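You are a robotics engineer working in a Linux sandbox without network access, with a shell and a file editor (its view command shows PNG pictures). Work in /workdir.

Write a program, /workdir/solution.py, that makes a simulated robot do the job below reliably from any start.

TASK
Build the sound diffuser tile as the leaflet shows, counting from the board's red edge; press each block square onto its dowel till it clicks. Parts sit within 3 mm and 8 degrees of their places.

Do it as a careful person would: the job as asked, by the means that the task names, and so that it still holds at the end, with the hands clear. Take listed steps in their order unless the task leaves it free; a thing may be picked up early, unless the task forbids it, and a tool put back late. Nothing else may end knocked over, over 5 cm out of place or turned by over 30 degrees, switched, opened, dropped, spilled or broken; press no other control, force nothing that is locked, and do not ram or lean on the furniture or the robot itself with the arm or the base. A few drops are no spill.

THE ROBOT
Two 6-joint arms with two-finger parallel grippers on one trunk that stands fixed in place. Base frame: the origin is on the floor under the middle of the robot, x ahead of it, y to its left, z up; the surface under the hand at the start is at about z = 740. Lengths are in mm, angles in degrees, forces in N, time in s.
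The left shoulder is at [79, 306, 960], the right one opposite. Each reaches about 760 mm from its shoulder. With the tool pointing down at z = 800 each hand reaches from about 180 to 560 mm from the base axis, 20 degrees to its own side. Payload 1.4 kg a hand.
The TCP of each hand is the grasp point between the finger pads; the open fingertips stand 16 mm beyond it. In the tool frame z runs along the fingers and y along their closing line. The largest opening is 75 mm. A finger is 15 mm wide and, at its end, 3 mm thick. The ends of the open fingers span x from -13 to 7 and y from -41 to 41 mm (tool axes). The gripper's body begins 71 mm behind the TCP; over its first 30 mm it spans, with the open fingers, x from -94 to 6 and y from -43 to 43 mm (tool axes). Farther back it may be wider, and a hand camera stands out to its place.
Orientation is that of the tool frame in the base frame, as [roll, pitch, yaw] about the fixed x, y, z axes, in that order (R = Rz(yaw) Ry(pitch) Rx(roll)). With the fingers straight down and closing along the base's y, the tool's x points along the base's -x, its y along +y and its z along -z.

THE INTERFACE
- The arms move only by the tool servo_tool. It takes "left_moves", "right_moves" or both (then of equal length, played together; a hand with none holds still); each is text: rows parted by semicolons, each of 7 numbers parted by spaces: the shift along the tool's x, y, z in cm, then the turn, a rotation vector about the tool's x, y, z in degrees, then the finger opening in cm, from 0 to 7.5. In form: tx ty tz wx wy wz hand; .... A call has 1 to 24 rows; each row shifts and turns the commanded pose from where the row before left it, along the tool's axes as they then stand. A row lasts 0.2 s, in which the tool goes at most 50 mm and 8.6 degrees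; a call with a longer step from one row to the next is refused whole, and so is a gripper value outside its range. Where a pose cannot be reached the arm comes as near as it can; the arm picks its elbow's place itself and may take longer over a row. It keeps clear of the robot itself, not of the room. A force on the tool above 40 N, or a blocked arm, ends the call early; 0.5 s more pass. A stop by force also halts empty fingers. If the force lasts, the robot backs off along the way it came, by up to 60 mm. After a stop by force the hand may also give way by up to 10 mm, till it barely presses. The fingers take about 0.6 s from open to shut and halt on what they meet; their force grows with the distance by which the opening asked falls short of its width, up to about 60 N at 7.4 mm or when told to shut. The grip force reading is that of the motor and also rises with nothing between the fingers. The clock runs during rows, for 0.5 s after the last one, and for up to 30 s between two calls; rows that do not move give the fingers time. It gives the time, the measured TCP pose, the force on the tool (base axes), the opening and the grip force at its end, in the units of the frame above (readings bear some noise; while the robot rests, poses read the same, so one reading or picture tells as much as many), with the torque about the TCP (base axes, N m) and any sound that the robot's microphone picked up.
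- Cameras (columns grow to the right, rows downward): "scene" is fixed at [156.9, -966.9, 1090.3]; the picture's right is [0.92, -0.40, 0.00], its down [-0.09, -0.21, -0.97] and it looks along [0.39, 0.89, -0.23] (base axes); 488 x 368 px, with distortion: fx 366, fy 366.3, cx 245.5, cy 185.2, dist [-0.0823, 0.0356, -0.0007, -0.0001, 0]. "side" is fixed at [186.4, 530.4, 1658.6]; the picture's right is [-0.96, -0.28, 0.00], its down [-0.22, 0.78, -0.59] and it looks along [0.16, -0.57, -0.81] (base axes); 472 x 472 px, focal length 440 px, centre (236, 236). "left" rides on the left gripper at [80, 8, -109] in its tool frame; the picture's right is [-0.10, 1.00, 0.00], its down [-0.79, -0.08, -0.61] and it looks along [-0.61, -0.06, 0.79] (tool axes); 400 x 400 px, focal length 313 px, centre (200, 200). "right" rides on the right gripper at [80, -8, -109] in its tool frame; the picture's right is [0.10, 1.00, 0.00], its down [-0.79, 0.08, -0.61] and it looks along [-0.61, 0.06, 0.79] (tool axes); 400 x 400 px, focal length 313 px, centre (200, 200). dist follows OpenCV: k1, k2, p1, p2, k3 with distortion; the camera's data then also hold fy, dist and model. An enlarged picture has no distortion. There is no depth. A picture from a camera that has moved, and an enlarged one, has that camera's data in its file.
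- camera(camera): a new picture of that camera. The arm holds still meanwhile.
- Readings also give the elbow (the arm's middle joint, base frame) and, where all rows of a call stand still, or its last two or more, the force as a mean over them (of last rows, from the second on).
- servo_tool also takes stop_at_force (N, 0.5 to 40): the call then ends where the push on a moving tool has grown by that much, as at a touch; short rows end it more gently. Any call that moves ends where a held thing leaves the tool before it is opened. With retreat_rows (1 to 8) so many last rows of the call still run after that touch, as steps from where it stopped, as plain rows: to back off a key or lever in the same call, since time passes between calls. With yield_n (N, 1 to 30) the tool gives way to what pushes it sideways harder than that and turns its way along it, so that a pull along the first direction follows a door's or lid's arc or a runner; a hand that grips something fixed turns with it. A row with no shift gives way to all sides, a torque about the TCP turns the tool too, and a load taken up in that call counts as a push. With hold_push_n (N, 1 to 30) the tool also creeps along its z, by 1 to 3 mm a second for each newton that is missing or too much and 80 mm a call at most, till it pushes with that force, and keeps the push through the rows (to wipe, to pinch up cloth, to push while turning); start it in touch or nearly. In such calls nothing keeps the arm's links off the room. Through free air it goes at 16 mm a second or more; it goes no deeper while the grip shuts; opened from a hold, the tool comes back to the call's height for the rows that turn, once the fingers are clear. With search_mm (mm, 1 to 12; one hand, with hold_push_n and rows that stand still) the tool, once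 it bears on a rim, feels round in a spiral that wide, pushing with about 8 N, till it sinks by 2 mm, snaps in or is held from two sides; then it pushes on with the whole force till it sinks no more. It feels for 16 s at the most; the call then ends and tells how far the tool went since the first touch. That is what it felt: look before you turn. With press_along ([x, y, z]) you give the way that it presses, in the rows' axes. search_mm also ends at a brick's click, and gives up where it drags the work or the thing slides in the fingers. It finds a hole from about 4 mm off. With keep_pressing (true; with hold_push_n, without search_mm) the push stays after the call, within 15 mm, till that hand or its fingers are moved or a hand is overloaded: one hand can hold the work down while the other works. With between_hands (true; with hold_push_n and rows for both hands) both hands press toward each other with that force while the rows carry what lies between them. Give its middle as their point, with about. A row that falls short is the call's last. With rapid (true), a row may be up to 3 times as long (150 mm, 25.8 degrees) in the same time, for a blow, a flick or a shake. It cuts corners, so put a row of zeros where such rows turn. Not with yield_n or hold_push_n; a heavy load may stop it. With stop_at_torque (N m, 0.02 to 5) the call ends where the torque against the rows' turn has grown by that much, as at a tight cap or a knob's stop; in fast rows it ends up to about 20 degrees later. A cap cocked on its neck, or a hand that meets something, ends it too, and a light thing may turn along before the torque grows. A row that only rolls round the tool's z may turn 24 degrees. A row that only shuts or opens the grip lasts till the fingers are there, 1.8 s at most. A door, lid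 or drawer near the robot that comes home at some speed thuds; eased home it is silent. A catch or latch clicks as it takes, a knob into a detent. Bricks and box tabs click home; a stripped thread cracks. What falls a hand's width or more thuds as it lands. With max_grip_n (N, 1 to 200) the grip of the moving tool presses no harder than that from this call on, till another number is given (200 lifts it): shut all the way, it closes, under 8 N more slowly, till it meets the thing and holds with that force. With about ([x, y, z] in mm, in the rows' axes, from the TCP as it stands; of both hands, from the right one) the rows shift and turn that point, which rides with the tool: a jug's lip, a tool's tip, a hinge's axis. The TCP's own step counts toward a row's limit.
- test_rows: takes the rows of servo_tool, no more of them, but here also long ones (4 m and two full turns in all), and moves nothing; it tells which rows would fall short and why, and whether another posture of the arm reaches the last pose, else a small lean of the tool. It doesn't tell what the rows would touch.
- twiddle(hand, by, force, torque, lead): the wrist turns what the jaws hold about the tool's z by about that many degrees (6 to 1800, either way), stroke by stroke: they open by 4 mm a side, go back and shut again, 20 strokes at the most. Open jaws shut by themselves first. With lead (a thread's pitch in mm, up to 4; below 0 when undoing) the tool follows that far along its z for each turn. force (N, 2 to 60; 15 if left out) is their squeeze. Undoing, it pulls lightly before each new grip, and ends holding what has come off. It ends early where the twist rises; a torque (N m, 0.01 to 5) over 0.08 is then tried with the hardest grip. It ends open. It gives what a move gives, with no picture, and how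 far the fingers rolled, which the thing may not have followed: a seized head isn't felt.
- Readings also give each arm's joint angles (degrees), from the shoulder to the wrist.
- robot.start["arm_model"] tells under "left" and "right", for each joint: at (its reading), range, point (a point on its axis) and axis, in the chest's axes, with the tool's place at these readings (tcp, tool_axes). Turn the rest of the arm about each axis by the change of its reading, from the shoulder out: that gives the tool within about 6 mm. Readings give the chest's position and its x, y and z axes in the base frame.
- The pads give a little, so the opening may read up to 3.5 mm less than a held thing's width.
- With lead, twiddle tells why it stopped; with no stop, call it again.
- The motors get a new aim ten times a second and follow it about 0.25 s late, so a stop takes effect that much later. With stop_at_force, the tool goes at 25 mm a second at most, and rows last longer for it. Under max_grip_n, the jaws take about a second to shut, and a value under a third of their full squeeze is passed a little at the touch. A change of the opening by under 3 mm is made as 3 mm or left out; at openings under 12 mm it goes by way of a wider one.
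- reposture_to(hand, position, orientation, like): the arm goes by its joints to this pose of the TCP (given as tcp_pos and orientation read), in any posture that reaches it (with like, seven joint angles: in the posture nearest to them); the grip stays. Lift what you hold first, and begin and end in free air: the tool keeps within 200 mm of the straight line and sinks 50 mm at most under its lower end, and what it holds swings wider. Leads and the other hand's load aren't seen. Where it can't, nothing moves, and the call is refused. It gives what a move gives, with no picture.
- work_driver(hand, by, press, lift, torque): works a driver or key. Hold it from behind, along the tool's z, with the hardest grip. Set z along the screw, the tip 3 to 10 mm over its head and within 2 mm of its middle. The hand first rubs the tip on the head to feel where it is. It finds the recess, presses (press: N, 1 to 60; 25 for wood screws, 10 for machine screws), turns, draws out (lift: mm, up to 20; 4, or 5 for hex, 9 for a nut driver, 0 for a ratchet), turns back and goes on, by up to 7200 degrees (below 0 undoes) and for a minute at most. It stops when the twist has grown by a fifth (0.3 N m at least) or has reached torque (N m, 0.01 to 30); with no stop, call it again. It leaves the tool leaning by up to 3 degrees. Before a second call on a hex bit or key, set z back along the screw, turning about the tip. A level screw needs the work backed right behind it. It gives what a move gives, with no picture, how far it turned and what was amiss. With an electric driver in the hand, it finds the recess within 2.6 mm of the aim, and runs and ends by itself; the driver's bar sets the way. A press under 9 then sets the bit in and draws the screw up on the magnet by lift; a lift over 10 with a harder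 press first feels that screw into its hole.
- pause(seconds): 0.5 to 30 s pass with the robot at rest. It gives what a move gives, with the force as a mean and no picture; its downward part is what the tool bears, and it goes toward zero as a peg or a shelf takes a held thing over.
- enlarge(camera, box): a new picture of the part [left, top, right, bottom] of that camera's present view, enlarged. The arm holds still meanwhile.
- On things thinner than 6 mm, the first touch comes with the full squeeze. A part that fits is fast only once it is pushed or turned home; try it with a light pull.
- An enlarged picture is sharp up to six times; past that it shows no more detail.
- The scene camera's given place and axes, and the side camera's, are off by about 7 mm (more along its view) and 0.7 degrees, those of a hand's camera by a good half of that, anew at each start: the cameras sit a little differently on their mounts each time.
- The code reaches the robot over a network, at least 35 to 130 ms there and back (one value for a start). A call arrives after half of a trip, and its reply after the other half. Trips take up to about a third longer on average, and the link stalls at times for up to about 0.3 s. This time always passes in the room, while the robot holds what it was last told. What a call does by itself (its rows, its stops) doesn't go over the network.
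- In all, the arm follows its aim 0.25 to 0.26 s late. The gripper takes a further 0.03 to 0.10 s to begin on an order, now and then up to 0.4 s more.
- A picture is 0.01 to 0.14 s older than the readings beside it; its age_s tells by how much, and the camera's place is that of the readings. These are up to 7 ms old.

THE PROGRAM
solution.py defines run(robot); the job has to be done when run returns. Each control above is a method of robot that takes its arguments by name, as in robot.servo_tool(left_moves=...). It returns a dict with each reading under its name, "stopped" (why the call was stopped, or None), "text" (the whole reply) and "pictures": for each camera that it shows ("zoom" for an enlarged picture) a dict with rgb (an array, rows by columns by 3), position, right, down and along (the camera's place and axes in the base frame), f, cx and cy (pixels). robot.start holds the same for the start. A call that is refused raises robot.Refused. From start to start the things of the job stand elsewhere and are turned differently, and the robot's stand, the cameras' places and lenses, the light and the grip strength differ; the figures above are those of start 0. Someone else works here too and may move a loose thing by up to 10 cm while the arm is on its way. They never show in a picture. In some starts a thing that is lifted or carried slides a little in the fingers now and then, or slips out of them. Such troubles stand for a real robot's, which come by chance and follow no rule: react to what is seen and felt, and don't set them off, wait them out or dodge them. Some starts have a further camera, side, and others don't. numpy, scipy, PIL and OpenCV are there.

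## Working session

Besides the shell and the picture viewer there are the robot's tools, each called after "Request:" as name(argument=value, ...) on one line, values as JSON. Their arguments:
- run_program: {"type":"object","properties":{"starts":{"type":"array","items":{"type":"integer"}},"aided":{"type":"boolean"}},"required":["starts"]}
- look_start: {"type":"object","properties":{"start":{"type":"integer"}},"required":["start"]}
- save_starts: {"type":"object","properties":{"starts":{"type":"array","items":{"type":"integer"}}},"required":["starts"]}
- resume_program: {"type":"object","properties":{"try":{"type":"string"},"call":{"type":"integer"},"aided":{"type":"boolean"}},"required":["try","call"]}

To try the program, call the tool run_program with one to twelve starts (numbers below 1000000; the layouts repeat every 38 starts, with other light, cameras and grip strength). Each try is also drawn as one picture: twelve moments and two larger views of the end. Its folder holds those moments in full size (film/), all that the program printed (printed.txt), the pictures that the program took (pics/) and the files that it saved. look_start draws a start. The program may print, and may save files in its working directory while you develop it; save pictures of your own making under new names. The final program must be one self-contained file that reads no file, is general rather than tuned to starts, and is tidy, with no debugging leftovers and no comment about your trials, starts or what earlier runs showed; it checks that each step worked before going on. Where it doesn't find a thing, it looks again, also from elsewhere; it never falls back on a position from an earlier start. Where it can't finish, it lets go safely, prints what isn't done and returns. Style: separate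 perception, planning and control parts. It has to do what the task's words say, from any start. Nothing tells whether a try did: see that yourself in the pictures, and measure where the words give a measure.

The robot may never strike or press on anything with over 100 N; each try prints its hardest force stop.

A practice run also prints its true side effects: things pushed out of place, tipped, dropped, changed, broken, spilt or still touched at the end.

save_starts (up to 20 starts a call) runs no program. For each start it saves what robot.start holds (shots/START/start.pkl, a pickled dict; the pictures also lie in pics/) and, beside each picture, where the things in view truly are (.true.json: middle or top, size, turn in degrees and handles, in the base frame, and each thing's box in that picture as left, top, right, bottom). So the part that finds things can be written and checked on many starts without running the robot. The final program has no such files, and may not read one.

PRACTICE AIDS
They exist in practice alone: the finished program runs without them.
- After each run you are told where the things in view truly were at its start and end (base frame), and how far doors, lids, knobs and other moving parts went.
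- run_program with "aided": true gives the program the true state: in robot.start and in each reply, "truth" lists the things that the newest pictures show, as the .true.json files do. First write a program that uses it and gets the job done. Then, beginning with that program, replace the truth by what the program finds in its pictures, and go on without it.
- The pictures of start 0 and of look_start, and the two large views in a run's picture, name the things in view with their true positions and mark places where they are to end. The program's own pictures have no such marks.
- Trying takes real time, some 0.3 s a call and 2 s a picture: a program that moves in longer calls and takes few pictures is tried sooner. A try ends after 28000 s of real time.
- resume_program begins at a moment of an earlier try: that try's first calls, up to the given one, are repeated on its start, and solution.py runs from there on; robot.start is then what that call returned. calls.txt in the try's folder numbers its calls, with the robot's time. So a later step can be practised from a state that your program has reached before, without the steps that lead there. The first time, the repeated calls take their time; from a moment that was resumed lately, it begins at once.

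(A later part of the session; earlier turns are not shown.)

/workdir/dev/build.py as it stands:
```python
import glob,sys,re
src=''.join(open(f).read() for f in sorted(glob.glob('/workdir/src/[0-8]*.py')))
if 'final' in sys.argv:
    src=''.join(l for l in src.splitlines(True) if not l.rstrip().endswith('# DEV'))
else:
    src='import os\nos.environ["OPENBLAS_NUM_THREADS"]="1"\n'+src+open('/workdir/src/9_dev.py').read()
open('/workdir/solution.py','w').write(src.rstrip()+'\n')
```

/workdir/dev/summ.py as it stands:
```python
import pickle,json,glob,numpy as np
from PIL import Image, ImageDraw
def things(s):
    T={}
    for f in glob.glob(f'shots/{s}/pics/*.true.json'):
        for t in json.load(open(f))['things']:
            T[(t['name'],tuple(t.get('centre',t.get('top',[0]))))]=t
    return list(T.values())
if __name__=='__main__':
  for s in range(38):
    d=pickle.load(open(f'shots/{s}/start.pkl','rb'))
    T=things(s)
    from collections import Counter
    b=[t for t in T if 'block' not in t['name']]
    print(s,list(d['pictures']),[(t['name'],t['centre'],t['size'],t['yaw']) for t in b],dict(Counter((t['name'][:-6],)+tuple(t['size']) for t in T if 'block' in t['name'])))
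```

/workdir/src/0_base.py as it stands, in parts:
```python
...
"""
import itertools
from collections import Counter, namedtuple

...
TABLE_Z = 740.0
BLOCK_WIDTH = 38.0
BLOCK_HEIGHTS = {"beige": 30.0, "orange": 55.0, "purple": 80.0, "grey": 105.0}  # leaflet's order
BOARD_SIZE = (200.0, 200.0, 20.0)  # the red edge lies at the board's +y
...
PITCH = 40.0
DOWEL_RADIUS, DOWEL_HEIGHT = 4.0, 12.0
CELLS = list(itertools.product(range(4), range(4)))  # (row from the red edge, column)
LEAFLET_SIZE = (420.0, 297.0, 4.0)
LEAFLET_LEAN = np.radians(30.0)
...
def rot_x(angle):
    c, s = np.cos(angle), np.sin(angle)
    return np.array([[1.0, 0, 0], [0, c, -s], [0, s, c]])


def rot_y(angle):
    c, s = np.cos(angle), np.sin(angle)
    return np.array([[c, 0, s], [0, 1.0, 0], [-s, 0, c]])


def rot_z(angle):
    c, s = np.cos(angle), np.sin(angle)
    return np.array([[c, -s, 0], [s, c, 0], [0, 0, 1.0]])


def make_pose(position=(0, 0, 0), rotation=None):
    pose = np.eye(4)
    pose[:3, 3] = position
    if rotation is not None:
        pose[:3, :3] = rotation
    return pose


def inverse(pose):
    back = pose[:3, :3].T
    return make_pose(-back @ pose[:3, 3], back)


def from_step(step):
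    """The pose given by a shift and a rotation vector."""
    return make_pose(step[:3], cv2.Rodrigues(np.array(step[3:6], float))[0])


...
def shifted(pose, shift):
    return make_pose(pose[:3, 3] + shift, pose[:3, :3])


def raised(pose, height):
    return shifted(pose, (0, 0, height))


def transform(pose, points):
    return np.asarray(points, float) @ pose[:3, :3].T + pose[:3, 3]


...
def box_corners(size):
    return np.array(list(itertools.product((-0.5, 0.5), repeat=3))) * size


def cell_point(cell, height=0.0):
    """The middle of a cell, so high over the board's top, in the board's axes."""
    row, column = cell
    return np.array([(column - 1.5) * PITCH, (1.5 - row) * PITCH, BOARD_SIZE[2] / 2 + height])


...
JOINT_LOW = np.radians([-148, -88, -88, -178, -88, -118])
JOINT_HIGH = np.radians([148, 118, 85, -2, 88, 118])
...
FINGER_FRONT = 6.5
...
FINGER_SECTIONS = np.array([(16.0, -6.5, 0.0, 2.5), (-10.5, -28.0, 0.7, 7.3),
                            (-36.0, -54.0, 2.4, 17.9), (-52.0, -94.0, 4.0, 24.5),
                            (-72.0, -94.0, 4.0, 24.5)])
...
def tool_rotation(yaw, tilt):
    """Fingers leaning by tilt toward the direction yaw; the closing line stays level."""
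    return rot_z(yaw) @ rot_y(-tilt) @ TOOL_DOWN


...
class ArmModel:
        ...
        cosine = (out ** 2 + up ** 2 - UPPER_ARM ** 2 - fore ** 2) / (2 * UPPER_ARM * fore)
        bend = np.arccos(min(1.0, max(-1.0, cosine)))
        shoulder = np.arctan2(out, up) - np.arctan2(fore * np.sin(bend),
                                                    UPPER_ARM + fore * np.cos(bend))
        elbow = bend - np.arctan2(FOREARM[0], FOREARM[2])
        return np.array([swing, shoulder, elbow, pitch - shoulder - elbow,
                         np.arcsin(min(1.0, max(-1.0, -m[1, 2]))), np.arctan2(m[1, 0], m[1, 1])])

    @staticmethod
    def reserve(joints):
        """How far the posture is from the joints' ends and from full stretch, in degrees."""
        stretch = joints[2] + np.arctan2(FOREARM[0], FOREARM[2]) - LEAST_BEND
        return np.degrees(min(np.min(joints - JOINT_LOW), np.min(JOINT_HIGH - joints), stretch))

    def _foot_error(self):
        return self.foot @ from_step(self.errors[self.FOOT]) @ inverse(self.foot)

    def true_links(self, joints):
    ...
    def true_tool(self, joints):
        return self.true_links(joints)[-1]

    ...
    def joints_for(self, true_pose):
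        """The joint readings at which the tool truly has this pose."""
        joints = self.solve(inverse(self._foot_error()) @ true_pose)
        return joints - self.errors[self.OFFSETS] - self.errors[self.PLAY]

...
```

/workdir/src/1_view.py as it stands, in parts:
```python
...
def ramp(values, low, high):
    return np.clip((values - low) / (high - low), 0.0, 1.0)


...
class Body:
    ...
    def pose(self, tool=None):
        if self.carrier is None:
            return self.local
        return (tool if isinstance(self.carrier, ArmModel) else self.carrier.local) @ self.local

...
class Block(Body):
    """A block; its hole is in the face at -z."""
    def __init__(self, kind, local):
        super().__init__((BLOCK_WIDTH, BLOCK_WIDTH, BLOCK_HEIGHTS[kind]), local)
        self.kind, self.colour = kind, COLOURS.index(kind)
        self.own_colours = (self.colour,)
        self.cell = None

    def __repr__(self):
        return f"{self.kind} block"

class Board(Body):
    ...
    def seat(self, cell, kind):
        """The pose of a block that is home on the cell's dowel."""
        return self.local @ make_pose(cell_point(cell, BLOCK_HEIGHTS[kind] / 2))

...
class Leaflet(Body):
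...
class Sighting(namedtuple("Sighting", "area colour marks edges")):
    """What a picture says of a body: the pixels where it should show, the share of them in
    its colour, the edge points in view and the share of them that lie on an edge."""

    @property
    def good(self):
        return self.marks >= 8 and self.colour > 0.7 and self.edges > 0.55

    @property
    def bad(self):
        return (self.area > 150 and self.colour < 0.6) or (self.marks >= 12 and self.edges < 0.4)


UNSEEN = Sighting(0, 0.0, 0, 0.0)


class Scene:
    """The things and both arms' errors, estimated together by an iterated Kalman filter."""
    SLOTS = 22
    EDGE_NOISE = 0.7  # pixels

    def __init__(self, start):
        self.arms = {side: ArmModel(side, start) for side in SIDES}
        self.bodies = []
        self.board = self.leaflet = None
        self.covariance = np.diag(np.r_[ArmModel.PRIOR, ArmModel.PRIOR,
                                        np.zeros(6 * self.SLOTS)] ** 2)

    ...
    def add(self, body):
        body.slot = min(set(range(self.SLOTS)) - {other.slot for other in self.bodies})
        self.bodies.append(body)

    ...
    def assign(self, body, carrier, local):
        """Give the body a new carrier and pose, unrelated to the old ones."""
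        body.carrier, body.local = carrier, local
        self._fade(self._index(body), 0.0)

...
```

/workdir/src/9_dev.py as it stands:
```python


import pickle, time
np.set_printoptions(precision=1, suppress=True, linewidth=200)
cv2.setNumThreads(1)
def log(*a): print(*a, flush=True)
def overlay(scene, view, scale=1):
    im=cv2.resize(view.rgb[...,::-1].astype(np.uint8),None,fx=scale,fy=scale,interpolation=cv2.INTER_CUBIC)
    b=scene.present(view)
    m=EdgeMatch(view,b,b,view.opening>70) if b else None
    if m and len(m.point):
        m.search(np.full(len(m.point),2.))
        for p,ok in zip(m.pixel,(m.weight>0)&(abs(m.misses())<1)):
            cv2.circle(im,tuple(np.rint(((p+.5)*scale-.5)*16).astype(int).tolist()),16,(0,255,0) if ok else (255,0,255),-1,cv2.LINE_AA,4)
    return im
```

View /workdir/runs/008_start0/film.png

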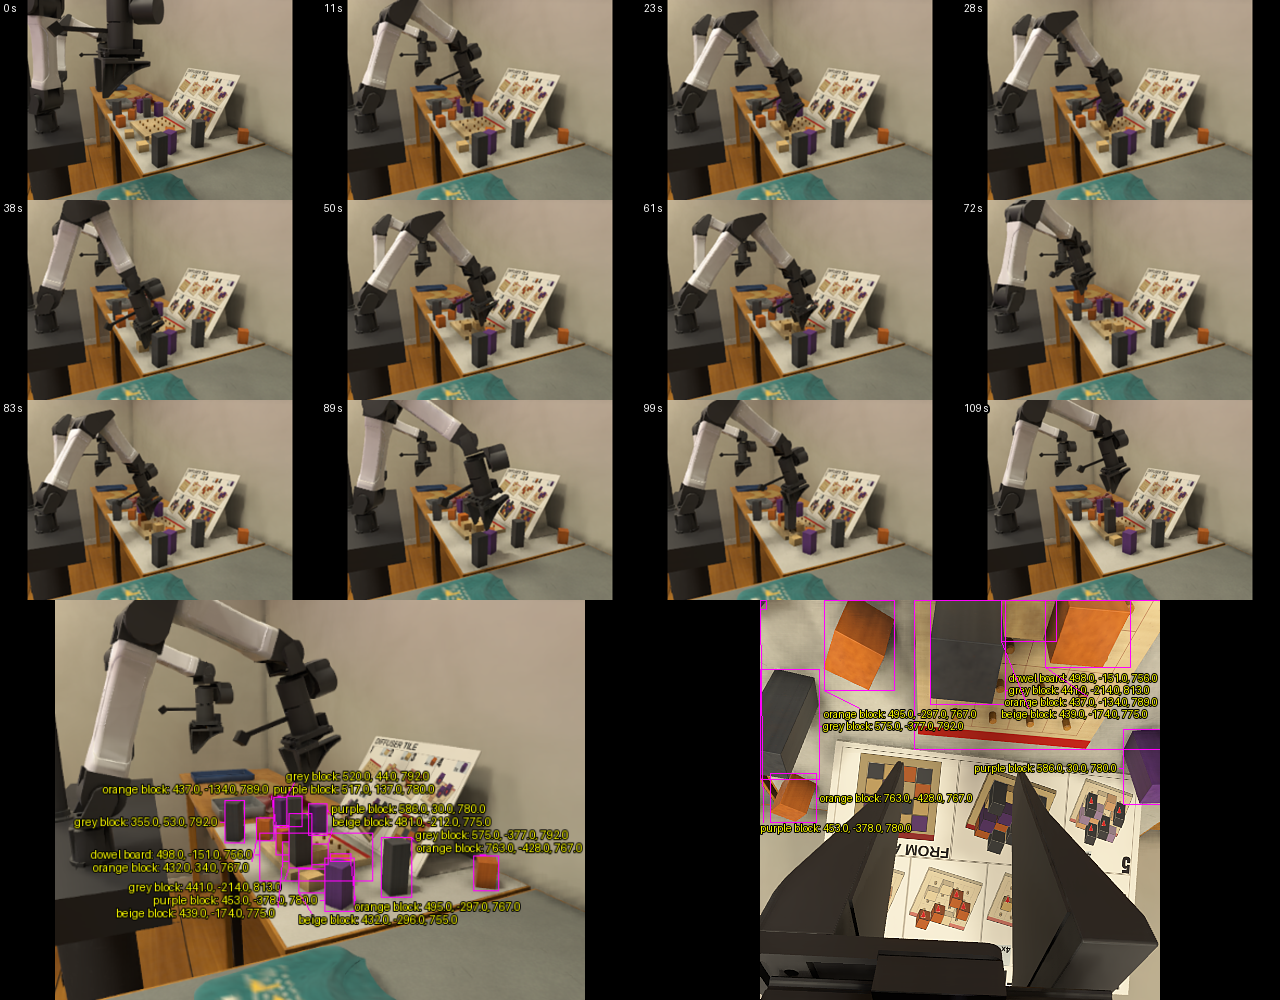

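```bash
cd /workdir; df -h . /tmp | cat; cat > src/3_planning.py <<'E'
# ======================================================================================
# Planning
# ======================================================================================

OPENING = 53.0
GRIP_POINT = np.array([-1.0, 0.0, 7.0])  # the middle of the pads' contact, in the tool frame
GRIP_DEPTHS = (8.0, 18.0)  # of that point under a block's top
TILTS = (-30, -20, -10, 0, 8, 15, 22, 28, 34, 40, 45, 50, 54, 58, 62)  # degrees
BEST_TILT = 15  # degrees: the wrist then stands right over the block
LEAST_GAP, ROOMY_GAP, TRAVEL_GAP = 4.0, 14.0, 20.0
LEAST_RESERVE = 2.0  # degrees
DETOUR_COST, CLEARING_COST = 4.0, 9.0
PLATFORM = (make_pose((35, 0, 820)), np.array([250.0, 860.0, 60.0]))

Grip = namedtuple("Grip", "arm tool cost blockers")
Transfer = namedtuple("Transfer", "block take put target cell")


@functools.lru_cache
def hand_shape(opening):
    """The hand as spheres (x, y, z, radius) in the tool frame; most are mere points."""
    points = []
    for z in np.linspace(FINGER_SECTIONS[0, 0], FINGER_SECTIONS[-1, 0], 14):
        rear, inner, outer = (np.interp(-z, -FINGER_SECTIONS[:, 0], column)
                              for column in FINGER_SECTIONS.T[1:])
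        points += itertools.product(np.linspace(rear, FINGER_FRONT, int((FINGER_FRONT - rear) / 9) + 2),
                                    np.outer((-1, 1), opening / 2 + np.r_[inner, outer]).flat, [z])
    points += [(x, y, z) for x, y, z in itertools.product(np.linspace(-94, 6, 11),
                                                          np.linspace(-43, 43, 9), (-71, -86, -101))
               if z == -71 or abs(x + 44) > 49 or abs(y) > 42]
    motor = [(-44, 0, z, 34) for z in (-120, -145, -170)]
    camera = [(x, 0, -117, 14) for x in range(0, 70, 15)] + [(88, 0, -117, 24)]
    return np.r_[np.c_[points, np.zeros(len(points))], motor, camera]


def block_shape(block):
    """Points on the surface of a held block, as spheres in the tool frame."""
    ticks = [np.linspace(-side / 2, side / 2, int(side / 12) + 2) for side in block.size]
    points = np.array(list(itertools.product(*ticks)))
    points = points[np.any(abs(points) > block.size / 2 - 0.1, axis=1)]
    return np.c_[transform(block.local, points), np.zeros(len(points))]


def placed_shape(tool, shape):
    return np.c_[transform(tool, shape[:, :3]), shape[:, 3]]


def top_of(pose, size):
    return pose[2, 3] + abs(pose[2, :3]) @ size / 2


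def grip_pose(point, yaw, tilt):
    rotation = tool_rotation(yaw, np.radians(tilt))
    return make_pose(point - rotation @ GRIP_POINT, rotation)


def heading(tool):
    """The yaw and tilt of a tool whose closing line is level."""
    yaw = np.arctan2(-tool[0, 1], tool[1, 1])
    return yaw, np.arctan2(tool[:2, 2] @ (np.cos(yaw), np.sin(yaw)), -tool[2, 2])


class Room:
    """Obstacles, as boxes (pose, size) under names."""
    FAR = 40.0

    def __init__(self, boxes):
        self.names = list(boxes)
        self.poses = np.array([pose for pose, _ in boxes.values()])
        self.halves = np.array([size for _, size in boxes.values()]) / 2
        self.extents = np.einsum("mij,mj->mi", abs(self.poses[:, :3, :3]), self.halves)

    def gaps(self, spheres):
        """The distance from the spheres to each box, up to FAR."""
        low = np.min(spheres[:, :3] - spheres[:, 3:], axis=0) - self.FAR
        high = np.max(spheres[:, :3] + spheres[:, 3:], axis=0) + self.FAR
        middles = self.poses[:, :3, 3]
        near = np.all((middles + self.extents > low) & (middles - self.extents < high), axis=1)
        local = (spheres[:, :3] - middles[near, None]) @ self.poses[near, :3, :3]
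        outside = np.maximum(abs(local) - self.halves[near, None], 0)
        gaps = np.full(len(self.names), self.FAR)
        gaps[near] = np.min(np.sqrt(np.einsum("mni,mni->mn", outside, outside)) - spheres[:, 3],
                            axis=1, initial=self.FAR)
        return gaps


class Planner:
    """Finds free ways and viewpoints for the arms in the scene as it is known."""

    def __init__(self, scene):
        self.scene = scene

    def room(self, without=()):
        scene = self.scene
        boxes = {"table": (make_pose((500, 0, TABLE_Z - 50)), (2000, 2000, 100)),
                 "platform": PLATFORM}
        for arm in scene.arms.values():
            boxes[arm] = (arm.foot, (110, 110, 220))
        if not scene.complete:
            boxes["unknown"] = (make_pose((500, 0, TABLE_Z)),
                                (2000, 2000, 2 * max(BLOCK_HEIGHTS.values())))
        if scene.board:
            field = 3 * PITCH + 2 * DOWEL_RADIUS
            boxes["dowels"] = (scene.board.local, (field, field, BOARD_SIZE[2] + 2 * DOWEL_HEIGHT))
        if scene.leaflet:
            boxes["stand"] = (scene.leaflet.local @ make_pose((0, 0, -60)), (*LEAFLET_SIZE[:2], 120))
        elif scene.board:
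            boxes["stand"] = (make_pose(scene.board.local[:3, 3] + (170, 0, 0), rot_y(LEAFLET_LEAN)),
                              (100, 600, 2 * LEAFLET_SIZE[1]))
        for body in scene.bodies:
            if not isinstance(body.carrier, ArmModel):
                boxes[body] = (body.pose(), body.size)
        return Room({name: box for name, box in boxes.items() if name not in without})

    def shape(self, arm, opening):
        load = self.scene.load(arm)
        return np.r_[hand_shape(BLOCK_WIDTH), block_shape(load)] if load else hand_shape(opening)

    def free_height(self, arm, tool, opening):
        """How far to rise from this pose to be clear for travel, within the arm's reach."""
        room, shape, height = self.room(), self.shape(arm, opening), 0.0
        while (height < 180 and arm.reaches(raised(tool, height + 8), 0.0)
               and room.gaps(placed_shape(raised(tool, height), shape)).min() < TRAVEL_GAP + 4):
            height += 8
        return height

    def route(self, arm, start, goal, opening):
        """Postures that lead from start to goal over the obstacles, or None."""
        room, shape = self.room(), self.shape(arm, opening)

        def gaps(joints):
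            return room.gaps(placed_shape(arm.true_tool(joints), shape))

        def drawn_back(joints, degrees):
            joints = joints + np.radians(degrees) * np.array([0, -1, 0.2, 0.6, 0, 0])
            return np.clip(joints, JOINT_LOW, JOINT_HIGH) if degrees else joints

        def free(a, b):
            count = int(np.degrees(abs(b - a) @ (1, 1, 1, 0.6, 0.4, 0.3)) / 2) + 2
            return all(np.all(gaps(joints) >= needed) for joints in np.linspace(a, b, count))

        needed = np.clip(np.minimum(gaps(start), gaps(goal)) - 2, 0, TRAVEL_GAP)
        for first, second in sorted(itertools.product((0, 8, 17, 28, 42), repeat=2), key=sum):
            way = [start, drawn_back(start, first), drawn_back(goal, second), goal]
            if all(free(a, b) for a, b in zip(way, way[1:])):
                return way[1:]
        return None

    def viewpoint(self, arm, target, distance, yaw, tilt, opening):
        """A free posture from which the camera sees the target, as near as may be to the
        wished distance and heading, or None."""
        room, shape = self.room(), self.shape(arm, opening)
        sight = rot_y(np.radians(-21))[:, 2]  # the middle of the view ahead of the fingers
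        changes = itertools.product((0, 25, -25, 50, -50, 80, -80, 120, 170),
                                    (0, 20, -20, 45, -45, 80, -80),
                                    (0, -8, 8, -16, 16, -25, 25, -35, 35, 45))
        for farther, turn, lean in sorted(changes, key=lambda c: np.abs(c) @ (0.3, 0.6, 1)):
            rotation = tool_rotation(yaw + np.radians(turn), tilt + np.radians(lean))
            tool = make_pose(target - rotation @ (arm.mount[:3, 3] + (distance + farther) * sight),
                             rotation)
            if (distance + farther > 170 and arm.reaches(tool, 4.0)
                    and room.gaps(placed_shape(tool, shape)).min() > TRAVEL_GAP):
                return arm.joints_for(tool)
        return None


class Sequencer:
    """Chooses which block goes where next, by which arm and with which grip."""

    def __init__(self, scene, planner):
        self.scene, self.planner = scene, planner
        self.setbacks = Counter()  # by block, by cell and by (block or cell, grip key)
        corners = transform(scene.board.local, box_corners(BOARD_SIZE) * 0.8)
        known = np.r_[corners, [block.local[:3, 3] for block in scene.blocks]]
        self.table = cv2.convexHull(known[:, :2].astype(np.float32))

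    def judge(self, arm, tool, rise, room):
        """The grip at this tool pose, with the loose blocks in its way, or None."""
        reserve = arm.reserve(arm.joints_for(tool))
        if reserve < LEAST_RESERVE or not arm.reaches(raised(tool, rise), LEAST_RESERVE):
            return None
        gaps = room.gaps(placed_shape(tool, hand_shape(OPENING)))
        blockers = [name for name, gap in zip(room.names, gaps) if gap < LEAST_GAP]
        if not all(name in self.scene.loose for name in blockers):
            return None
        tight = ramp(gaps[gaps >= LEAST_GAP], ROOMY_GAP, LEAST_GAP)
        cost = np.sum(tight ** 2) + ramp(reserve, 12.0, 0.0) + CLEARING_COST * len(blockers)
        return Grip(arm, tool, cost, blockers)

    def grips(self, block, pose, place=None):
        """The best grip of the block at this pose for each key (arm, tilt, depth)."""
        room = self.planner.room(without=(block, "unknown", "dowels" if place in CELLS else None))
        top = top_of(pose, block.size)
        foot = 2 * pose[2, 3] - top
        rise = 22 + max([DOWEL_HEIGHT] + [
            top_of(other.pose(), other.size) - foot for other in self.scene.resting
            if other is not block and np.linalg.norm((other.pose() - pose)[:2, 3]) < 72])
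        across = [axis for axis in pose[:3, :2].T if abs(axis[2]) < 0.5]
        yaws = [np.arctan2(-axis[0], axis[1]) + turn for axis in across for turn in (0, np.pi)]
        depths = [depth for depth in GRIP_DEPTHS if depth + 20 < top - foot]
        found = {}
        for key in itertools.product(self.scene.arms.values(), TILTS, depths):
            arm, tilt, depth = key
            point = np.r_[pose[:2, 3], top - depth]
            grips = [self.judge(arm, grip_pose(point, yaw, tilt), rise, room) for yaw in yaws]
            if any(grips):
                best = min(filter(None, grips), key=lambda grip: grip.cost)
                extra = (((tilt - BEST_TILT) / (14 if place in CELLS else 40)) ** 2
                         + 0.3 * (depth < depths[-1]) + self.setbacks[place, key])
                found[key] = best._replace(cost=best.cost + extra)
        return found

    @staticmethod
    def pair(takes, puts):
        """The cost and the two ends of the best grip that serves at both."""
        return min(((takes[key].cost + puts[key].cost, takes[key], puts[key])
                    for key in takes if key in puts), key=lambda option: option[0],
                   default=(np.inf, None, None))

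    @staticmethod
    def cheapest(grips):
        return min(grips.values(), key=lambda grip: grip.cost, default=Grip(None, None, 1e3, []))

    def spots(self, block, reserved):
        """Free places on the table, roomiest first, out of the reserved grips' way."""
        room = self.planner.room(without=(block, "unknown", "table"))
        hands = [placed_shape(grip.tool, hand_shape(OPENING)) for grip in reserved]
        others = [other.pose()[:2, 3] for other in self.scene.resting if other is not block]
        left, near, width, depth = cv2.boundingRect(self.table)
        found = []
        for x, y in itertools.product(range(left, left + width, 10), range(near, near + depth, 10)):
            if cv2.pointPolygonTest(self.table, (x, y), False) < 0:
                continue
            column = Room({block: (make_pose((x, y, TABLE_Z)), (54, 54, 2 * block.size[2]))})
            axis = np.array([(x, y, TABLE_Z + z, 27) for z in np.linspace(0, block.size[2], 4)])
            gap = room.gaps(axis).min()
            if gap > 10 and all(column.gaps(hand)[0] > ROOMY_GAP for hand in hands):
                space = min([130] + [np.hypot(*(other - (x, y))) for other in others])
                found.append(((130 - space) / 30 + (Room.FAR - gap) / 30, np.array([x, y], float)))
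        chosen = []
        for crowding, spot in sorted(found, key=lambda entry: entry[0]):
            if len(chosen) < 24 and all(np.hypot(*(spot - other)) > 45 for _, other in chosen):
                chosen.append((crowding, spot))
        return chosen

    def detour(self, block, takes, seats, reserved):
        """A transfer to a place on the table from which the block can go on, or None."""
        best = (np.inf, None)
        for (crowding, spot), yaw in itertools.product(self.spots(block, reserved), (0, 30, 60)):
            if crowding + self.cheapest(takes).cost >= best[0] - 1:
                break
            target = make_pose(np.r_[spot, TABLE_Z + block.size[2] / 2], rot_z(np.radians(yaw)))
            there = {key: grip for key, grip in self.grips(block, target).items() if not grip.blockers}
            cost, take, put = self.pair(takes, there)
            onward = self.pair(there, seats)[0] - self.cheapest(seats).cost if seats else 0.0
            if cost + crowding + min(onward, 3 * DETOUR_COST) < best[0]:
                best = (cost + crowding + min(onward, 3 * DETOUR_COST),
                        Transfer(block, take, put, target, None))
        return best[1]

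    def unblocked(self, transfer, reserved=(), tried=()):
        """The transfer itself, or one that first takes a block out of its way, or None."""
        if transfer is None:
            return None
        blockers = transfer.take.blockers + transfer.put.blockers
        if not blockers:
            return transfer
        reserved, tried = (*reserved, transfer.take, transfer.put), (*tried, transfer.block)
        for block in sorted(blockers, key=lambda block: -block.size[2]):
            takes = {key: grip for key, grip in self.grips(block, block.local, block).items()
                     if not set(grip.blockers) & set(tried)}
            clearing = self.unblocked(self.detour(block, takes, None, reserved), reserved, tried)
            if clearing:
                return clearing
        return None

    def next_transfer(self, kind, cells):
        """The next move toward filling these cells with blocks of this kind, or None."""
        blocks = [block for block in self.scene.loose if block.kind == kind]
        if not blocks:
            return None
        takes = {block: self.grips(block, block.local, block) for block in blocks}
        seats = {cell: self.grips(Block(kind, None), self.scene.board.seat(cell, kind), cell)
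                 for cell in cells}
        direct, costs = {}, {}
        for block, cell in itertools.product(blocks, cells):
            direct[block, cell] = self.pair(takes[block], seats[cell])
            round_about = (self.cheapest(takes[block]).cost + self.cheapest(seats[cell]).cost
                           + DETOUR_COST * (1 + 3 * block.detours))
            costs[block, cell] = min(direct[block, cell][0], round_about)
        pairs = min((list(zip(blocks, order)) for order in itertools.permutations(cells)),
                    key=lambda pairs: sum(costs[pair] for pair in pairs))
        pairs.sort(key=lambda pair: costs[pair] + 3 * sum(self.setbacks[part] for part in pair))
        for block, cell in pairs:
            cost, take, put = direct[block, cell]
            transfer = None
            if cost > costs[block, cell] and seats[cell]:
                transfer = self.unblocked(self.detour(block, takes[block], seats[cell],
                                                      [self.cheapest(seats[cell])]))
            if take and not transfer:
                transfer = self.unblocked(Transfer(block, take, put,
                                                   self.scene.board.seat(cell, kind), cell))
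            if transfer:
                return transfer
        return None


E
python3 - <<'E'
import re
p='/workdir/src/0_base.py'; s=open(p).read()
s=s.replace("import itertools\n","import functools\nimport itertools\n")
s=s.replace('''    def _foot_error(self):''','''    def reaches(self, true_pose, reserve):
        return self.reserve(self.joints_for(true_pose)) >= reserve

    def _foot_error(self):''')
s=s.replace('''        return self.foot @ from_step(self.errors[self.FOOT]) @ inverse(self.foot)
''','''        error = from_step(self.errors[self.FOOT])
        error[:3, 3] += self.foot[:3, 3] - error[:3, :3] @ self.foot[:3, 3]
        return error
''')
open(p,'w').write(s)
p='/workdir/src/1_view.py'; s=open(p).read()
s=s.replace('''        self.cell = None

''','''        self.cell = None
        self.detours = 0

''')
s=s.replace('''        self.board = self.leaflet = None
''','''        self.board = self.leaflet = self.plan = None
''')
s=s.replace('''    @staticmethod
    def _index(thing):''','''    @property
    def loose(self):
        return [block for block in self.blocks if block.carrier is None]

    @property
    def resting(self):
        return [block for block in self.blocks if not isinstance(block.carrier, ArmModel)]

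    @property
    def complete(self):
        """Whether the place of every block is known."""
        return bool(self.plan) and len(self.blocks) >= len(self.plan)

    def load(self, arm):
        return next((block for block in self.blocks if block.carrier is arm), None)

    @staticmethod
    def _index(thing):''')
open(p,'w').write(s)
E
cat > dev/t2.py <<'E'
import sys; sys.path.insert(0,'/workdir'); sys.path.insert(0,'/workdir/dev')
from solution import *
from summ import things
def scene_of(s):
    st=pickle.load(open(f'shots/{s}/start.pkl','rb')); sc=Scene(st)
    for t in things(s):
        c=np.array(t['centre']); R=rot_z(np.radians(t['yaw']))
        if 'board' in t['name']: c[2]=750; sc.board=Board(make_pose(c,R)); sc.add(sc.board)
        else:
            k=t['name'].split()[0]; c[2]=740+BLOCK_HEIGHTS[k]/2; sc.add(Block(k,make_pose(c,R)))
    ax=rot_z(-np.pi/2)@rot_x(np.pi/2-LEAFLET_LEAN)
    sc.leaflet=Leaflet(make_pose(np.r_[sc.board.local[:2,3]+(135,0),740]+ax[:,1]*148,ax)); sc.add(sc.leaflet)
    # keep the leaflet off the far blocks
    for b in sc.blocks:
        d=b.local[:2,3]-sc.board.local[:2,3]
        if d[0]>120 and abs(b.local[1,3]-sc.leaflet.local[1,3])<262: sc.leaflet.local[1,3]=b.local[1,3]-np.sign(d[1])*262
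    N=dict(P='purple',B='beige',G='grey',O='orange')
    sc.plan={c:N[k] for c,k in zip(CELLS,'PBGOBGOPO-PBGOBG') if k!='-'}
    return sc
if __name__=='__main__':
  for s in map(int,sys.argv[1:]):
    sc=scene_of(s); pl=Planner(sc); sq=Sequencer(sc,pl); out=[]; t0=time.time(); tm=0
    for n in range(40):
        todo=[c for c in sc.plan if not any(b.cell==c for b in sc.blocks)]
        if not todo: break
        kind=min((sc.plan[c] for c in todo),key=BLOCK_HEIGHTS.get)
        t1=time.time(); t=sq.next_transfer(kind,[c for c in todo if sc.plan[c]==kind]); tm=max(tm,time.time()-t1)
        if t is None: out.append('FAIL '+kind+str([b.local[:2,3] for b in sc.loose if b.kind==kind])); break
        out.append(('' if t.cell else '*')+t.block.kind[0]+t.take.arm.side[0].upper()+'%.0f'%np.degrees(heading(t.take.tool)[1]))
        if t.cell: sc.assign(t.block,sc.board,inverse(sc.board.local)@t.target); t.block.cell=t.cell
        else: t.block.local=t.target; t.block.detours+=1
    print(s,' '.join(out),'t%.0f/%.1f'%(time.time()-t0,tm),flush=True)
E
python3 dev/build.py; (python3 dev/t2.py $(seq 0 2 37) > /tmp/a.txt 2>&1 &  python3 dev/t2.py $(seq 1 2 37) > /tmp/b.txt 2>&1; wait); sort -n /tmp/a.txt /tmp/b.txt
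```

```text
Filesystem      Size  Used Avail Use% Mounted on
/dev/vda        252G  1.9G   80G   3% /
/dev/vda        252G  1.9G   80G   3% /
0 bR15 bR15 bR15 *bL28 bR15 oR15 oR15 oR15 FAIL orange[array([ 763., -428.])] t4/2.8
1 bL15 bR15 bR0 *gR15 bR-10 oL15 oR8 oL8 oR40 pL15 pL15 pR15 gR15 gR15 gR15 gR15 t4/0.6
2 bL15 bR15 bL8 bR22 oL15 oR15 oR15 oL15 pL15 pL22 pR15 gR15 gL15 gR15 gL22 t3/0.6
3 bL15 bR15 bL15 bR8 oR15 oR15 oR15 oL8 pL15 pR15 pR15 gL15 gR15 gL22 gR34 t3/0.3
4 bR15 bR15 bR22 bL34 oR15 oR15 oR15 oL22 pR15 pR15 pL40 gR15 gR15 gL22 gR22 t3/0.3
5 bR15 bR15 bL15 bR22 oR15 oR15 oL15 oR15 pL22 pL28 pR15 gR15 gL15 gR22 gR15 t3/0.4
6 bR15 bL15 bR15 bL15 oL15 oR15 oR15 oL8 pL15 pL15 pR15 gR15 gL15 gR15 gR22 t3/0.4
7 bL15 bR15 bR15 bL8 oL15 oL15 oL15 oL28 pL15 pL15 pR28 gR15 gL15 gR34 gL34 t2/0.4
8 bR8 bR22 bL28 *bL15 bR15 oL15 oR22 oR8 oL34 pR15 pR15 pL34 gL15 gR15 gR22 gR40 t2/0.3
9 bR15 bR22 bR8 bR28 oR15 oR15 oR15 oL28 pR15 pR40 *pL28 pR15 gR15 gR22 gL34 gR34 t4/1.1
10 bL15 bR15 bL15 bR22 oR15 oL15 oL8 oR22 pR15 pL22 pR15 gL15 gR15 gR28 gL34 t3/0.3
11 bR15 bR15 bR22 *bL45 bR15 oR15 oR15 oR8 oR22 pR28 pR15 *gR28 pR22 gR15 gR15 gR15 gR28 t3/0.5
12 bR15 bL15 bR22 bR8 oL15 oR15 oL15 oR15 pR15 pL22 pR15 gL15 gR15 gR28 gL34 t2/0.3
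13 bR15 bR15 bL15 bL15 oR15 oL15 oR15 oL15 pL15 pL15 pR15 gR15 gR15 gR34 *gL45 gL15 t3/0.4
14 bR15 bR15 bR15 bR34 oR15 oR15 oR15 oL22 pR22 pR15 pL40 gR15 gR15 gR22 *gL50 gR22 t6/3.2
15 bR15 bR15 bR15 *gR15 bR34 oR15 oR15 oR22 oL22 pR22 pR15 pL40 gR15 gL22 gR22 gR34 t3/0.4
16 bL15 bL15 bL0 bR0 oR15 oL15 oR15 oL15 pR15 pL15 pL22 gR15 gL15 gL15 gR15 t3/0.5
17 bR15 bL15 bR8 bL22 oL15 oL8 oR22 oL0 pR15 pR15 pL40 gL15 gR15 gL22 *gR15 gR54 t4/0.5
18 bR15 bR15 bR15 bR8 oR15 oR15 oR15 oR22 pR15 pR15 pR40 gR15 gR15 gL22 gR22 t3/0.4
19 bR15 bR8 bR28 bL34 oR15 oR15 oL28 *oL50 oR15 pR22 pR28 *gR22 pR22 gR15 gR22 gL28 gR34 t3/0.3
20 bR15 bR15 bR15 FAIL beige[array([741., 164.])] t2/1.7
21 bR15 bR15 bL28 bL8 oR15 oR15 oL15 oL28 pL22 pL22 pR15 gL15 gR15 gR22 gR28 t3/0.4
22 bR15 bR22 *gR15 bR22 *gL15 bL40 oR15 oR15 oR22 *oL50 *oL28 oR22 pR15 pR28 pR15 gR15 gR15 gR22 gR34 t10/3.3
23 bL15 bL15 bR8 bL34 oL15 oL15 oR28 FAIL orange[array([ 762., -205.])] t4/3.0
24 bL15 bR15 *oL15 bR22 FAIL beige[array([ 670., -410.])] t2/0.9
25 bL15 bL15 bR15 bL28 oL15 oL22 oR28 *gR28 oR54 pL28 pL28 pL34 gL15 gR22 gL28 FAIL grey[array([442., 322.])] t3/0.3
26 bL15 bL15 bL15 bL8 oL15 oR15 oL15 oR22 pL15 pL15 pR22 gL15 gR15 gR28 gL34 t2/0.3
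27 bL15 bL8 bR15 bR15 oR15 oL15 oL15 oR15 pL15 pL15 pR15 gR15 gL15 gR15 gL28 t3/0.4
28 bR15 bL15 bR15 bR8 oR15 oL15 oR8 oL28 pR15 pL28 pR15 gL15 gR15 gR22 *gL50 gR22 t3/0.3
29 bR15 bL15 bR15 bR8 oL15 oR15 oR8 oL15 pL15 pL22 pR15 gR15 gL15 gR15 gL28 t3/0.4
30 bR15 bL15 bR15 bL15 oL15 oL15 oL15 oL22 pL15 pL15 pL22 gL15 gR15 gR22 gL34 t3/0.4
31 bL15 bL15 bL15 bR22 oR15 oR15 oL22 oL28 pL15 pL22 *pR54 pR15 gR15 gL15 gR15 gR22 t4/0.8
32 bR15 bR15 bL15 bR22 oL15 oR15 *oL50 oR15 *gR15 oR34 pR15 pL28 pR15 gR15 gL15 gR15 gR22 t5/0.8
33 bR15 bR15 bR15 *gR15 bR15 oR15 oR15 oL22 oR22 pR15 pR22 pR15 gR15 gR15 gL28 gR22 t3/0.3
34 bL15 bR15 bR15 bR8 oR15 oL15 oL15 oR15 pL15 pL15 pR15 gR15 gL15 gR15 gL22 t4/0.6
35 bR15 bR15 bR34 *oL34 *bL0 bR15 oR15 oL8 oR15 oR15 pL15 pL15 pR15 gR15 gL15 gR22 gR15 t4/1.1
36 bR15 bL15 bR15 bL22 oL15 oR15 oL15 FAIL orange[array([ 711., -256.])] t5/4.0
37 bL15 bR15 bL22 bR28 oL15 oR15 oL15 oR22 pR22 pL34 pL34 gL15 gR15 gR34 *gL50 gR34 t3/0.3
```

```bash
cd /workdir; python3 - <<'E'
p='/workdir/src/3_planning.py'; s=open(p).read()
s=s.replace('Grip = namedtuple("Grip", "arm tool cost blockers")','Grip = namedtuple("Grip", "arm tool opening cost blockers")')
s=s.replace('''    def judge(self, arm, tool, rise, room):''','''    def judge(self, arm, tool, opening, rise, room):''')
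s=s.replace('''        gaps = room.gaps(placed_shape(tool, hand_shape(OPENING)))
        blockers''','''        gaps = room.gaps(placed_shape(tool, hand_shape(opening)))
        blockers''')
s=s.replace("return Grip(arm, tool, cost, blockers)","return Grip(arm, tool, opening, cost, blockers)")
s=s.replace("Grip(None, None, 1e3, [])","Grip(None, None, 0, 1e3, [])")
s=s.replace("hand_shape(OPENING)) for grip in reserved]","hand_shape(grip.opening)) for grip in reserved]")
a=s.index('    def grips(self'); b=s.index('    @staticmethod\n    def pair')
s=s[:a]+'''    def grips(self, block, pose, place=None, skew=0, short=0):
        """The best grip of the block at this pose for each key (arm, tilt, depth). The grips
        are skew to its faces by so many degrees, and so far short of its middle."""
        room = self.planner.room(without=(block, "unknown", "dowels" if place in CELLS else None))
        top = top_of(pose, block.size)
        foot = 2 * pose[2, 3] - top
        rise = 22 + max([DOWEL_HEIGHT] + [
            top_of(other.pose(), other.size) - foot for other in self.scene.resting
            if other is not block and np.linalg.norm((other.pose() - pose)[:2, 3]) < 72])
        yaws = [np.arctan2(-axis[0], axis[1]) + np.radians(skew + turn)
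                for axis in pose[:3, :2].T if abs(axis[2]) < 0.5 for turn in (0, 180)]
        depths = [depth for depth in GRIP_DEPTHS if depth + 20 < top - foot]
        opening = OPENING + abs(skew) / 2
        found = {}
        for key in itertools.product(self.scene.arms.values(), TILTS, depths):
            arm, tilt, depth = key
            point = np.r_[pose[:2, 3], top - depth]
            grips = [self.judge(arm, grip_pose(point - short * rot_z(yaw)[:, 0], yaw, tilt),
                                opening, rise, room) for yaw in yaws]
            if any(grips):
                best = min(filter(None, grips), key=lambda grip: grip.cost)
                extra = (((tilt - BEST_TILT) / (14 if place in CELLS else 40)) ** 2
                         + 0.3 * (depth < depths[-1]) + (skew / 12) ** 2 + (short / 6) ** 2)
                found[key] = best._replace(cost=best.cost + extra)
        return found

    def rough_grips(self, block):
        """Grips that will do to fetch a block from the end of the arm's reach."""
        found = {}
        for skew, short in itertools.product((0, 8, -8, 16, -16, 24, -24, 32, -32), (0, 6, 11)):
            for key, grip in self.grips(block, block.local, block, skew, short).items():
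                if key not in found or grip.cost < found[key].cost:
                    found[key] = grip
        return found

'''+s[b:]
a=s.index('        pairs = min((list(zip(blocks')
s=s[:a]+'''        for cell in sorted(cells, key=lambda cell: (self.setbacks[cell] // 2, -self.farness(cell))):
            def total(block):
                later = [other for other in cells if other != cell]
                rest = min(sum(min(costs[pair], 20) for pair in zip(order, later)) for order in
                           itertools.permutations(other for other in blocks if other is not block))
                return costs[block, cell] + 0.6 * rest + 2 * self.setbacks[block]

            for block in sorted(blocks, key=total) if seats[cell] else ():
                cost, take, put = direct[block, cell]
                transfer = None
                if cost > costs[block, cell]:
                    transfer = self.unblocked(
                        self.detour(block, takes[block] or self.rough_grips(block), seats[cell],
                                    [self.cheapest(seats[cell])]))
                if take and not transfer:
                    transfer = self.unblocked(
                        Transfer(block, take, put, self.scene.board.seat(cell, kind), cell))
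                if transfer:
                    return transfer
        return None

    def farness(self, cell):
        """Far cells are filled first: the hand has to lean over the near ones to reach them."""
        point = transform(self.scene.board.local, cell_point(cell))
        return min(np.hypot(*(point - arm.foot[:3, 3])[:2]) for arm in self.scene.arms.values())


'''
open(p,'w').write(s)
E
python3 dev/build.py; (python3 dev/t2.py $(seq 0 2 37) > /tmp/a.txt 2>&1 &  python3 dev/t2.py $(seq 1 2 37) > /tmp/b.txt 2>&1; wait); sort -n /tmp/a.txt /tmp/b.txt | grep -E '\*|FAIL|5[048]|Err'
```

```text
0 bR15 bR15 bR15 *bL28 bR15 oR15 oR15 oR22 FAIL orange[array([ 763., -428.])] t5/3.2
1 bL15 bR15 bR0 *gR15 bR-10 oR15 oR8 oR8 oR40 pL15 pR15 pL22 gR15 gR15 gR15 gR15 t4/0.5
4 bR15 bR15 bR22 bL34 oR15 oR15 oR15 oL22 pR15 pR15 *pL22 pR28 gR15 gR22 gL22 gR15 t4/0.5
8 bR8 bR15 bR28 *bL15 bR15 oR15 oR8 oR15 oL34 pL34 pR15 pR22 gR22 gR22 gL15 gR40 t5/0.5
9 bR22 bR15 bR8 bR28 oR15 oR15 oL28 oR28 pR28 *pL28 pR15 pR40 gR28 gR22 gL34 gR15 t4/1.0
11 bR15 bR15 bR22 *bL45 bR15 oR15 oR15 oR8 oR22 pR15 pR28 *gR28 pR22 gR22 gR15 gR15 gR28 t4/0.8
13 bR15 bR15 bL15 bL15 oR15 oL15 oR15 oL15 pL15 pR15 pL22 gR15 gR15 gR34 *gL45 gR15 t4/0.5
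14 bR15 bR15 bR15 bR34 oR15 oR15 oR15 oL22 pR22 pR15 pR40 gR22 gR22 gR15 *gL50 gR15 t5/0.8
15 bR15 bR15 bR15 *gR15 bR34 oR15 oR15 oR22 oL22 pR15 pR22 *pL28 pR22 gR15 gR34 gL22 gR15 t3/0.3
19 bR22 bR28 bR8 bL34 oR15 oR15 oL28 *oL50 oR8 pR28 pR22 *gR22 pR22 gR28 gR28 gL28 gR15 t4/0.4
20 bR22 bR15 bR15 *bL50 bR15 oR15 oR15 oR22 *oL15 oR22 pR28 pR15 *pL15 pR28 gR28 gR22 gL34 gR40 t8/2.2
22 bR22 bR22 *gR22 bR22 *gL45 bL40 oR15 oR15 oR22 *oL50 oR8 pR28 pR15 pR22 gR28 gR28 gR15 *gL50 gR15 t6/1.3
23 bL34 bL22 bR8 bL15 oR28 oR28 oL15 FAIL orange[array([ 762., -205.])] t5/3.5
24 bR15 bR15 *oL15 bR22 *bR50 bR15 oR15 oL15 oR8 oL15 pR15 pR15 pR22 gR15 gR15 gL15 gR28 t5/0.7
28 bR15 bR15 bR8 bL15 oR15 oL15 oR8 oL28 pL28 pR15 pR22 gR22 gR22 gL15 *gL50 gR15 t3/0.3
31 bL15 bR15 bL15 bR22 oR15 oR15 oL22 oL22 pL15 pL28 *pR54 pL22 gR15 gR22 gL15 gR15 t3/0.5
32 bR15 bR15 bR22 bL15 oR15 oL15 *oL50 oR15 *gR15 oR34 pR22 pR15 pR28 gR15 gR22 gL15 gR15 t6/0.8
33 bR15 bR15 bR15 *gR15 bR15 oR15 oR15 oL22 oR22 pR22 pR15 pR22 gR22 gR22 gL28 gR15 t3/0.4
35 bR15 bR15 bR34 *oL34 *bL0 bR15 oR15 oR8 oR15 oL15 pL15 pR15 pL22 gR15 gR15 gL15 gR22 t5/1.1
36 bL22 bL15 bR15 bR15 oR22 oL22 oL15 *oR54 oR22 pL22 pR15 pL22 gR34 gL28 gR15 gL15 t4/1.5
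37 bR28 bL22 bR15 bR22 oR22 oR22 oL15 oL15 pL34 pR22 pL34 gR34 gR34 gL15 *gL50 gR15 t4/0.5
```

```bash
cd /workdir; cat > /tmp/x.py <<'E'
import sys; sys.path.insert(0,'/workdir/dev')
from t2 import *
for s in (0,23):
    sc=scene_of(s); pl=Planner(sc); sq=Sequencer(sc,pl)
    b=max(sc.blocks,key=lambda b:b.local[0,3]); arm=sc.arms['right']; room=pl.room(without=(b,))
    print(b.local[:3,3],np.degrees(np.arctan2(b.local[1,0],b.local[0,0])),sc.leaflet.local[:3,3],sc.board.local[:3,3])
    y0=np.arctan2(b.local[1,3]+300,b.local[0,3]-60)
    print(np.degrees(y0))
    for t in (50,54,58,62):
      for dy in (0,-15,15):
        T=grip_pose(np.r_[b.local[:2,3],787],y0+np.radians(dy),t); g=room.gaps(placed_shape(T,hand_shape(65)))
        sh=next(x for x in range(-40,100) if arm.reaches(shifted(T,-x*rot_z(y0)[:,0]),2))
        print(t,dy,sh,[(n,round(x)) for n,x in zip(room.names,g) if x<15])
    print({k[1:]:(round(g.cost,1),g.blockers) for k,g in sq.rough_grips(b).items()})
E
python3 /tmp/x.py
```

```text
[ 763.  -428.   767.5] -39.0 [ 706.  -151.   868.2] [ 497. -151.  750.]
-10.319190135887355
50 0 22 [('stand', 0), (grey block, -2), (<solution.Leaflet object at 0x7fda4be6da90>, 11)]
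50 -15 27 [('stand', 0), (grey block, 5), (<solution.Leaflet object at 0x7fda4be6da90>, 1)]
50 15 27 [('stand', 9)]
54 0 8 [('stand', 0), (grey block, -3), (<solution.Leaflet object at 0x7fda4be6da90>, 11)]
54 -15 14 [('stand', 0), (grey block, 5), (<solution.Leaflet object at 0x7fda4be6da90>, 0)]
54 15 14 [('stand', 10)]
58 0 -4 [('table', 13), ('stand', 0), (grey block, -2), (<solution.Leaflet object at 0x7fda4be6da90>, 10)]
58 -15 2 [('table', 13), ('stand', 0), (grey block, 5), (<solution.Leaflet object at 0x7fda4be6da90>, -2)]
58 15 2 [('table', 13), ('stand', 10), (<solution.Leaflet object at 0x7fda4be6da90>, 14)]
62 0 -15 [('table', 3), ('stand', 0), (grey block, -1), (<solution.Leaflet object at 0x7fda4be6da90>, 10)]
62 -15 -8 [('table', 3), ('stand', -6), (grey block, 6), (<solution.Leaflet object at 0x7fda4be6da90>, -8)]
62 15 -8 [('table', 3), ('stand', 11), (<solution.Leaflet object at 0x7fda4be6da90>, 12)]
{}
[ 762.  -205.   767.5] -13.0 [733.   45.  868.2] [524.  -5. 750.]
7.706883091601536
50 0 16 [('stand', 0), (orange block, -13), (<solution.Leaflet object at 0x7fda4bb54b90>, 0)]
50 -15 21 [('stand', 0), (orange block, 0), (<solution.Leaflet object at 0x7fda4bb54b90>, 0)]
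50 15 21 [('stand', 0), (orange block, 3), (<solution.Leaflet object at 0x7fda4bb54b90>, 0)]
54 0 2 [('stand', 0), (orange block, -13), (<solution.Leaflet object at 0x7fda4bb54b90>, 0)]
54 -15 8 [('stand', 0), (orange block, 0), (<solution.Leaflet object at 0x7fda4bb54b90>, 0)]
54 15 8 [('stand', 0), (orange block, 3), (<solution.Leaflet object at 0x7fda4bb54b90>, 0)]
58 0 -10 [('table', 13), ('stand', 0), (orange block, -14), (<solution.Leaflet object at 0x7fda4bb54b90>, 0)]
58 -15 -4 [('table', 13), ('stand', 0), (orange block, 0), (<solution.Leaflet object at 0x7fda4bb54b90>, 0)]
58 15 -4 [('table', 13), ('stand', 0), (orange block, 3), (<solution.Leaflet object at 0x7fda4bb54b90>, 0)]
62 0 -21 [('table', 3), ('stand', 0), (orange block, -15), (<solution.Leaflet object at 0x7fda4bb54b90>, 0)]
62 -15 -15 [('table', 3), ('stand', 0), (orange block, -1), (<solution.Leaflet object at 0x7fda4bb54b90>, 0)]
62 15 -15 [('table', 3), ('stand', 0), (orange block, 2), (<solution.Leaflet object at 0x7fda4bb54b90>, 0)]
{}
```

```bash
cd /workdir; python3 - <<'E'
import cv2,numpy as np,os,pickle,sys
sys.path.insert(0,'dev')
from summ import things
T=[]
for s in (0,23,36,20,7,13):
    d=pickle.load(open(f'shots/{s}/start.pkl','rb'))
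    far=max([t for t in things(s) if 'block' in t['name']],key=lambda t:t['centre'][0])['centre']
    for c in ('scene','side'):
        if c in d['pictures']:
            p=d['pictures'][c]; v=np.array(far)+(-30,0,50)-p['position']; z=v@p['along']
            u=p['cx']+p['f']*(v@p['right'])/z; w=p['cy']+p['f']*(v@p['down'])/z
            im=cv2.getRectSubPix(np.array(p['rgb'],np.uint8)[...,::-1].copy(),(160,160),(float(u),float(w)))
            im=cv2.resize(im,(400,400),interpolation=cv2.INTER_CUBIC); cv2.putText(im,f'{s} {c}',(5,20),0,.7,(0,0,255),2); T.append(im)
while len(T)%4: T.append(T[0]*0)
cv2.imwrite('view/a.png',np.vstack([np.hstack(T[i:i+4]) for i in range(0,len(T),4)]))
E
```

```text
(no output)
```

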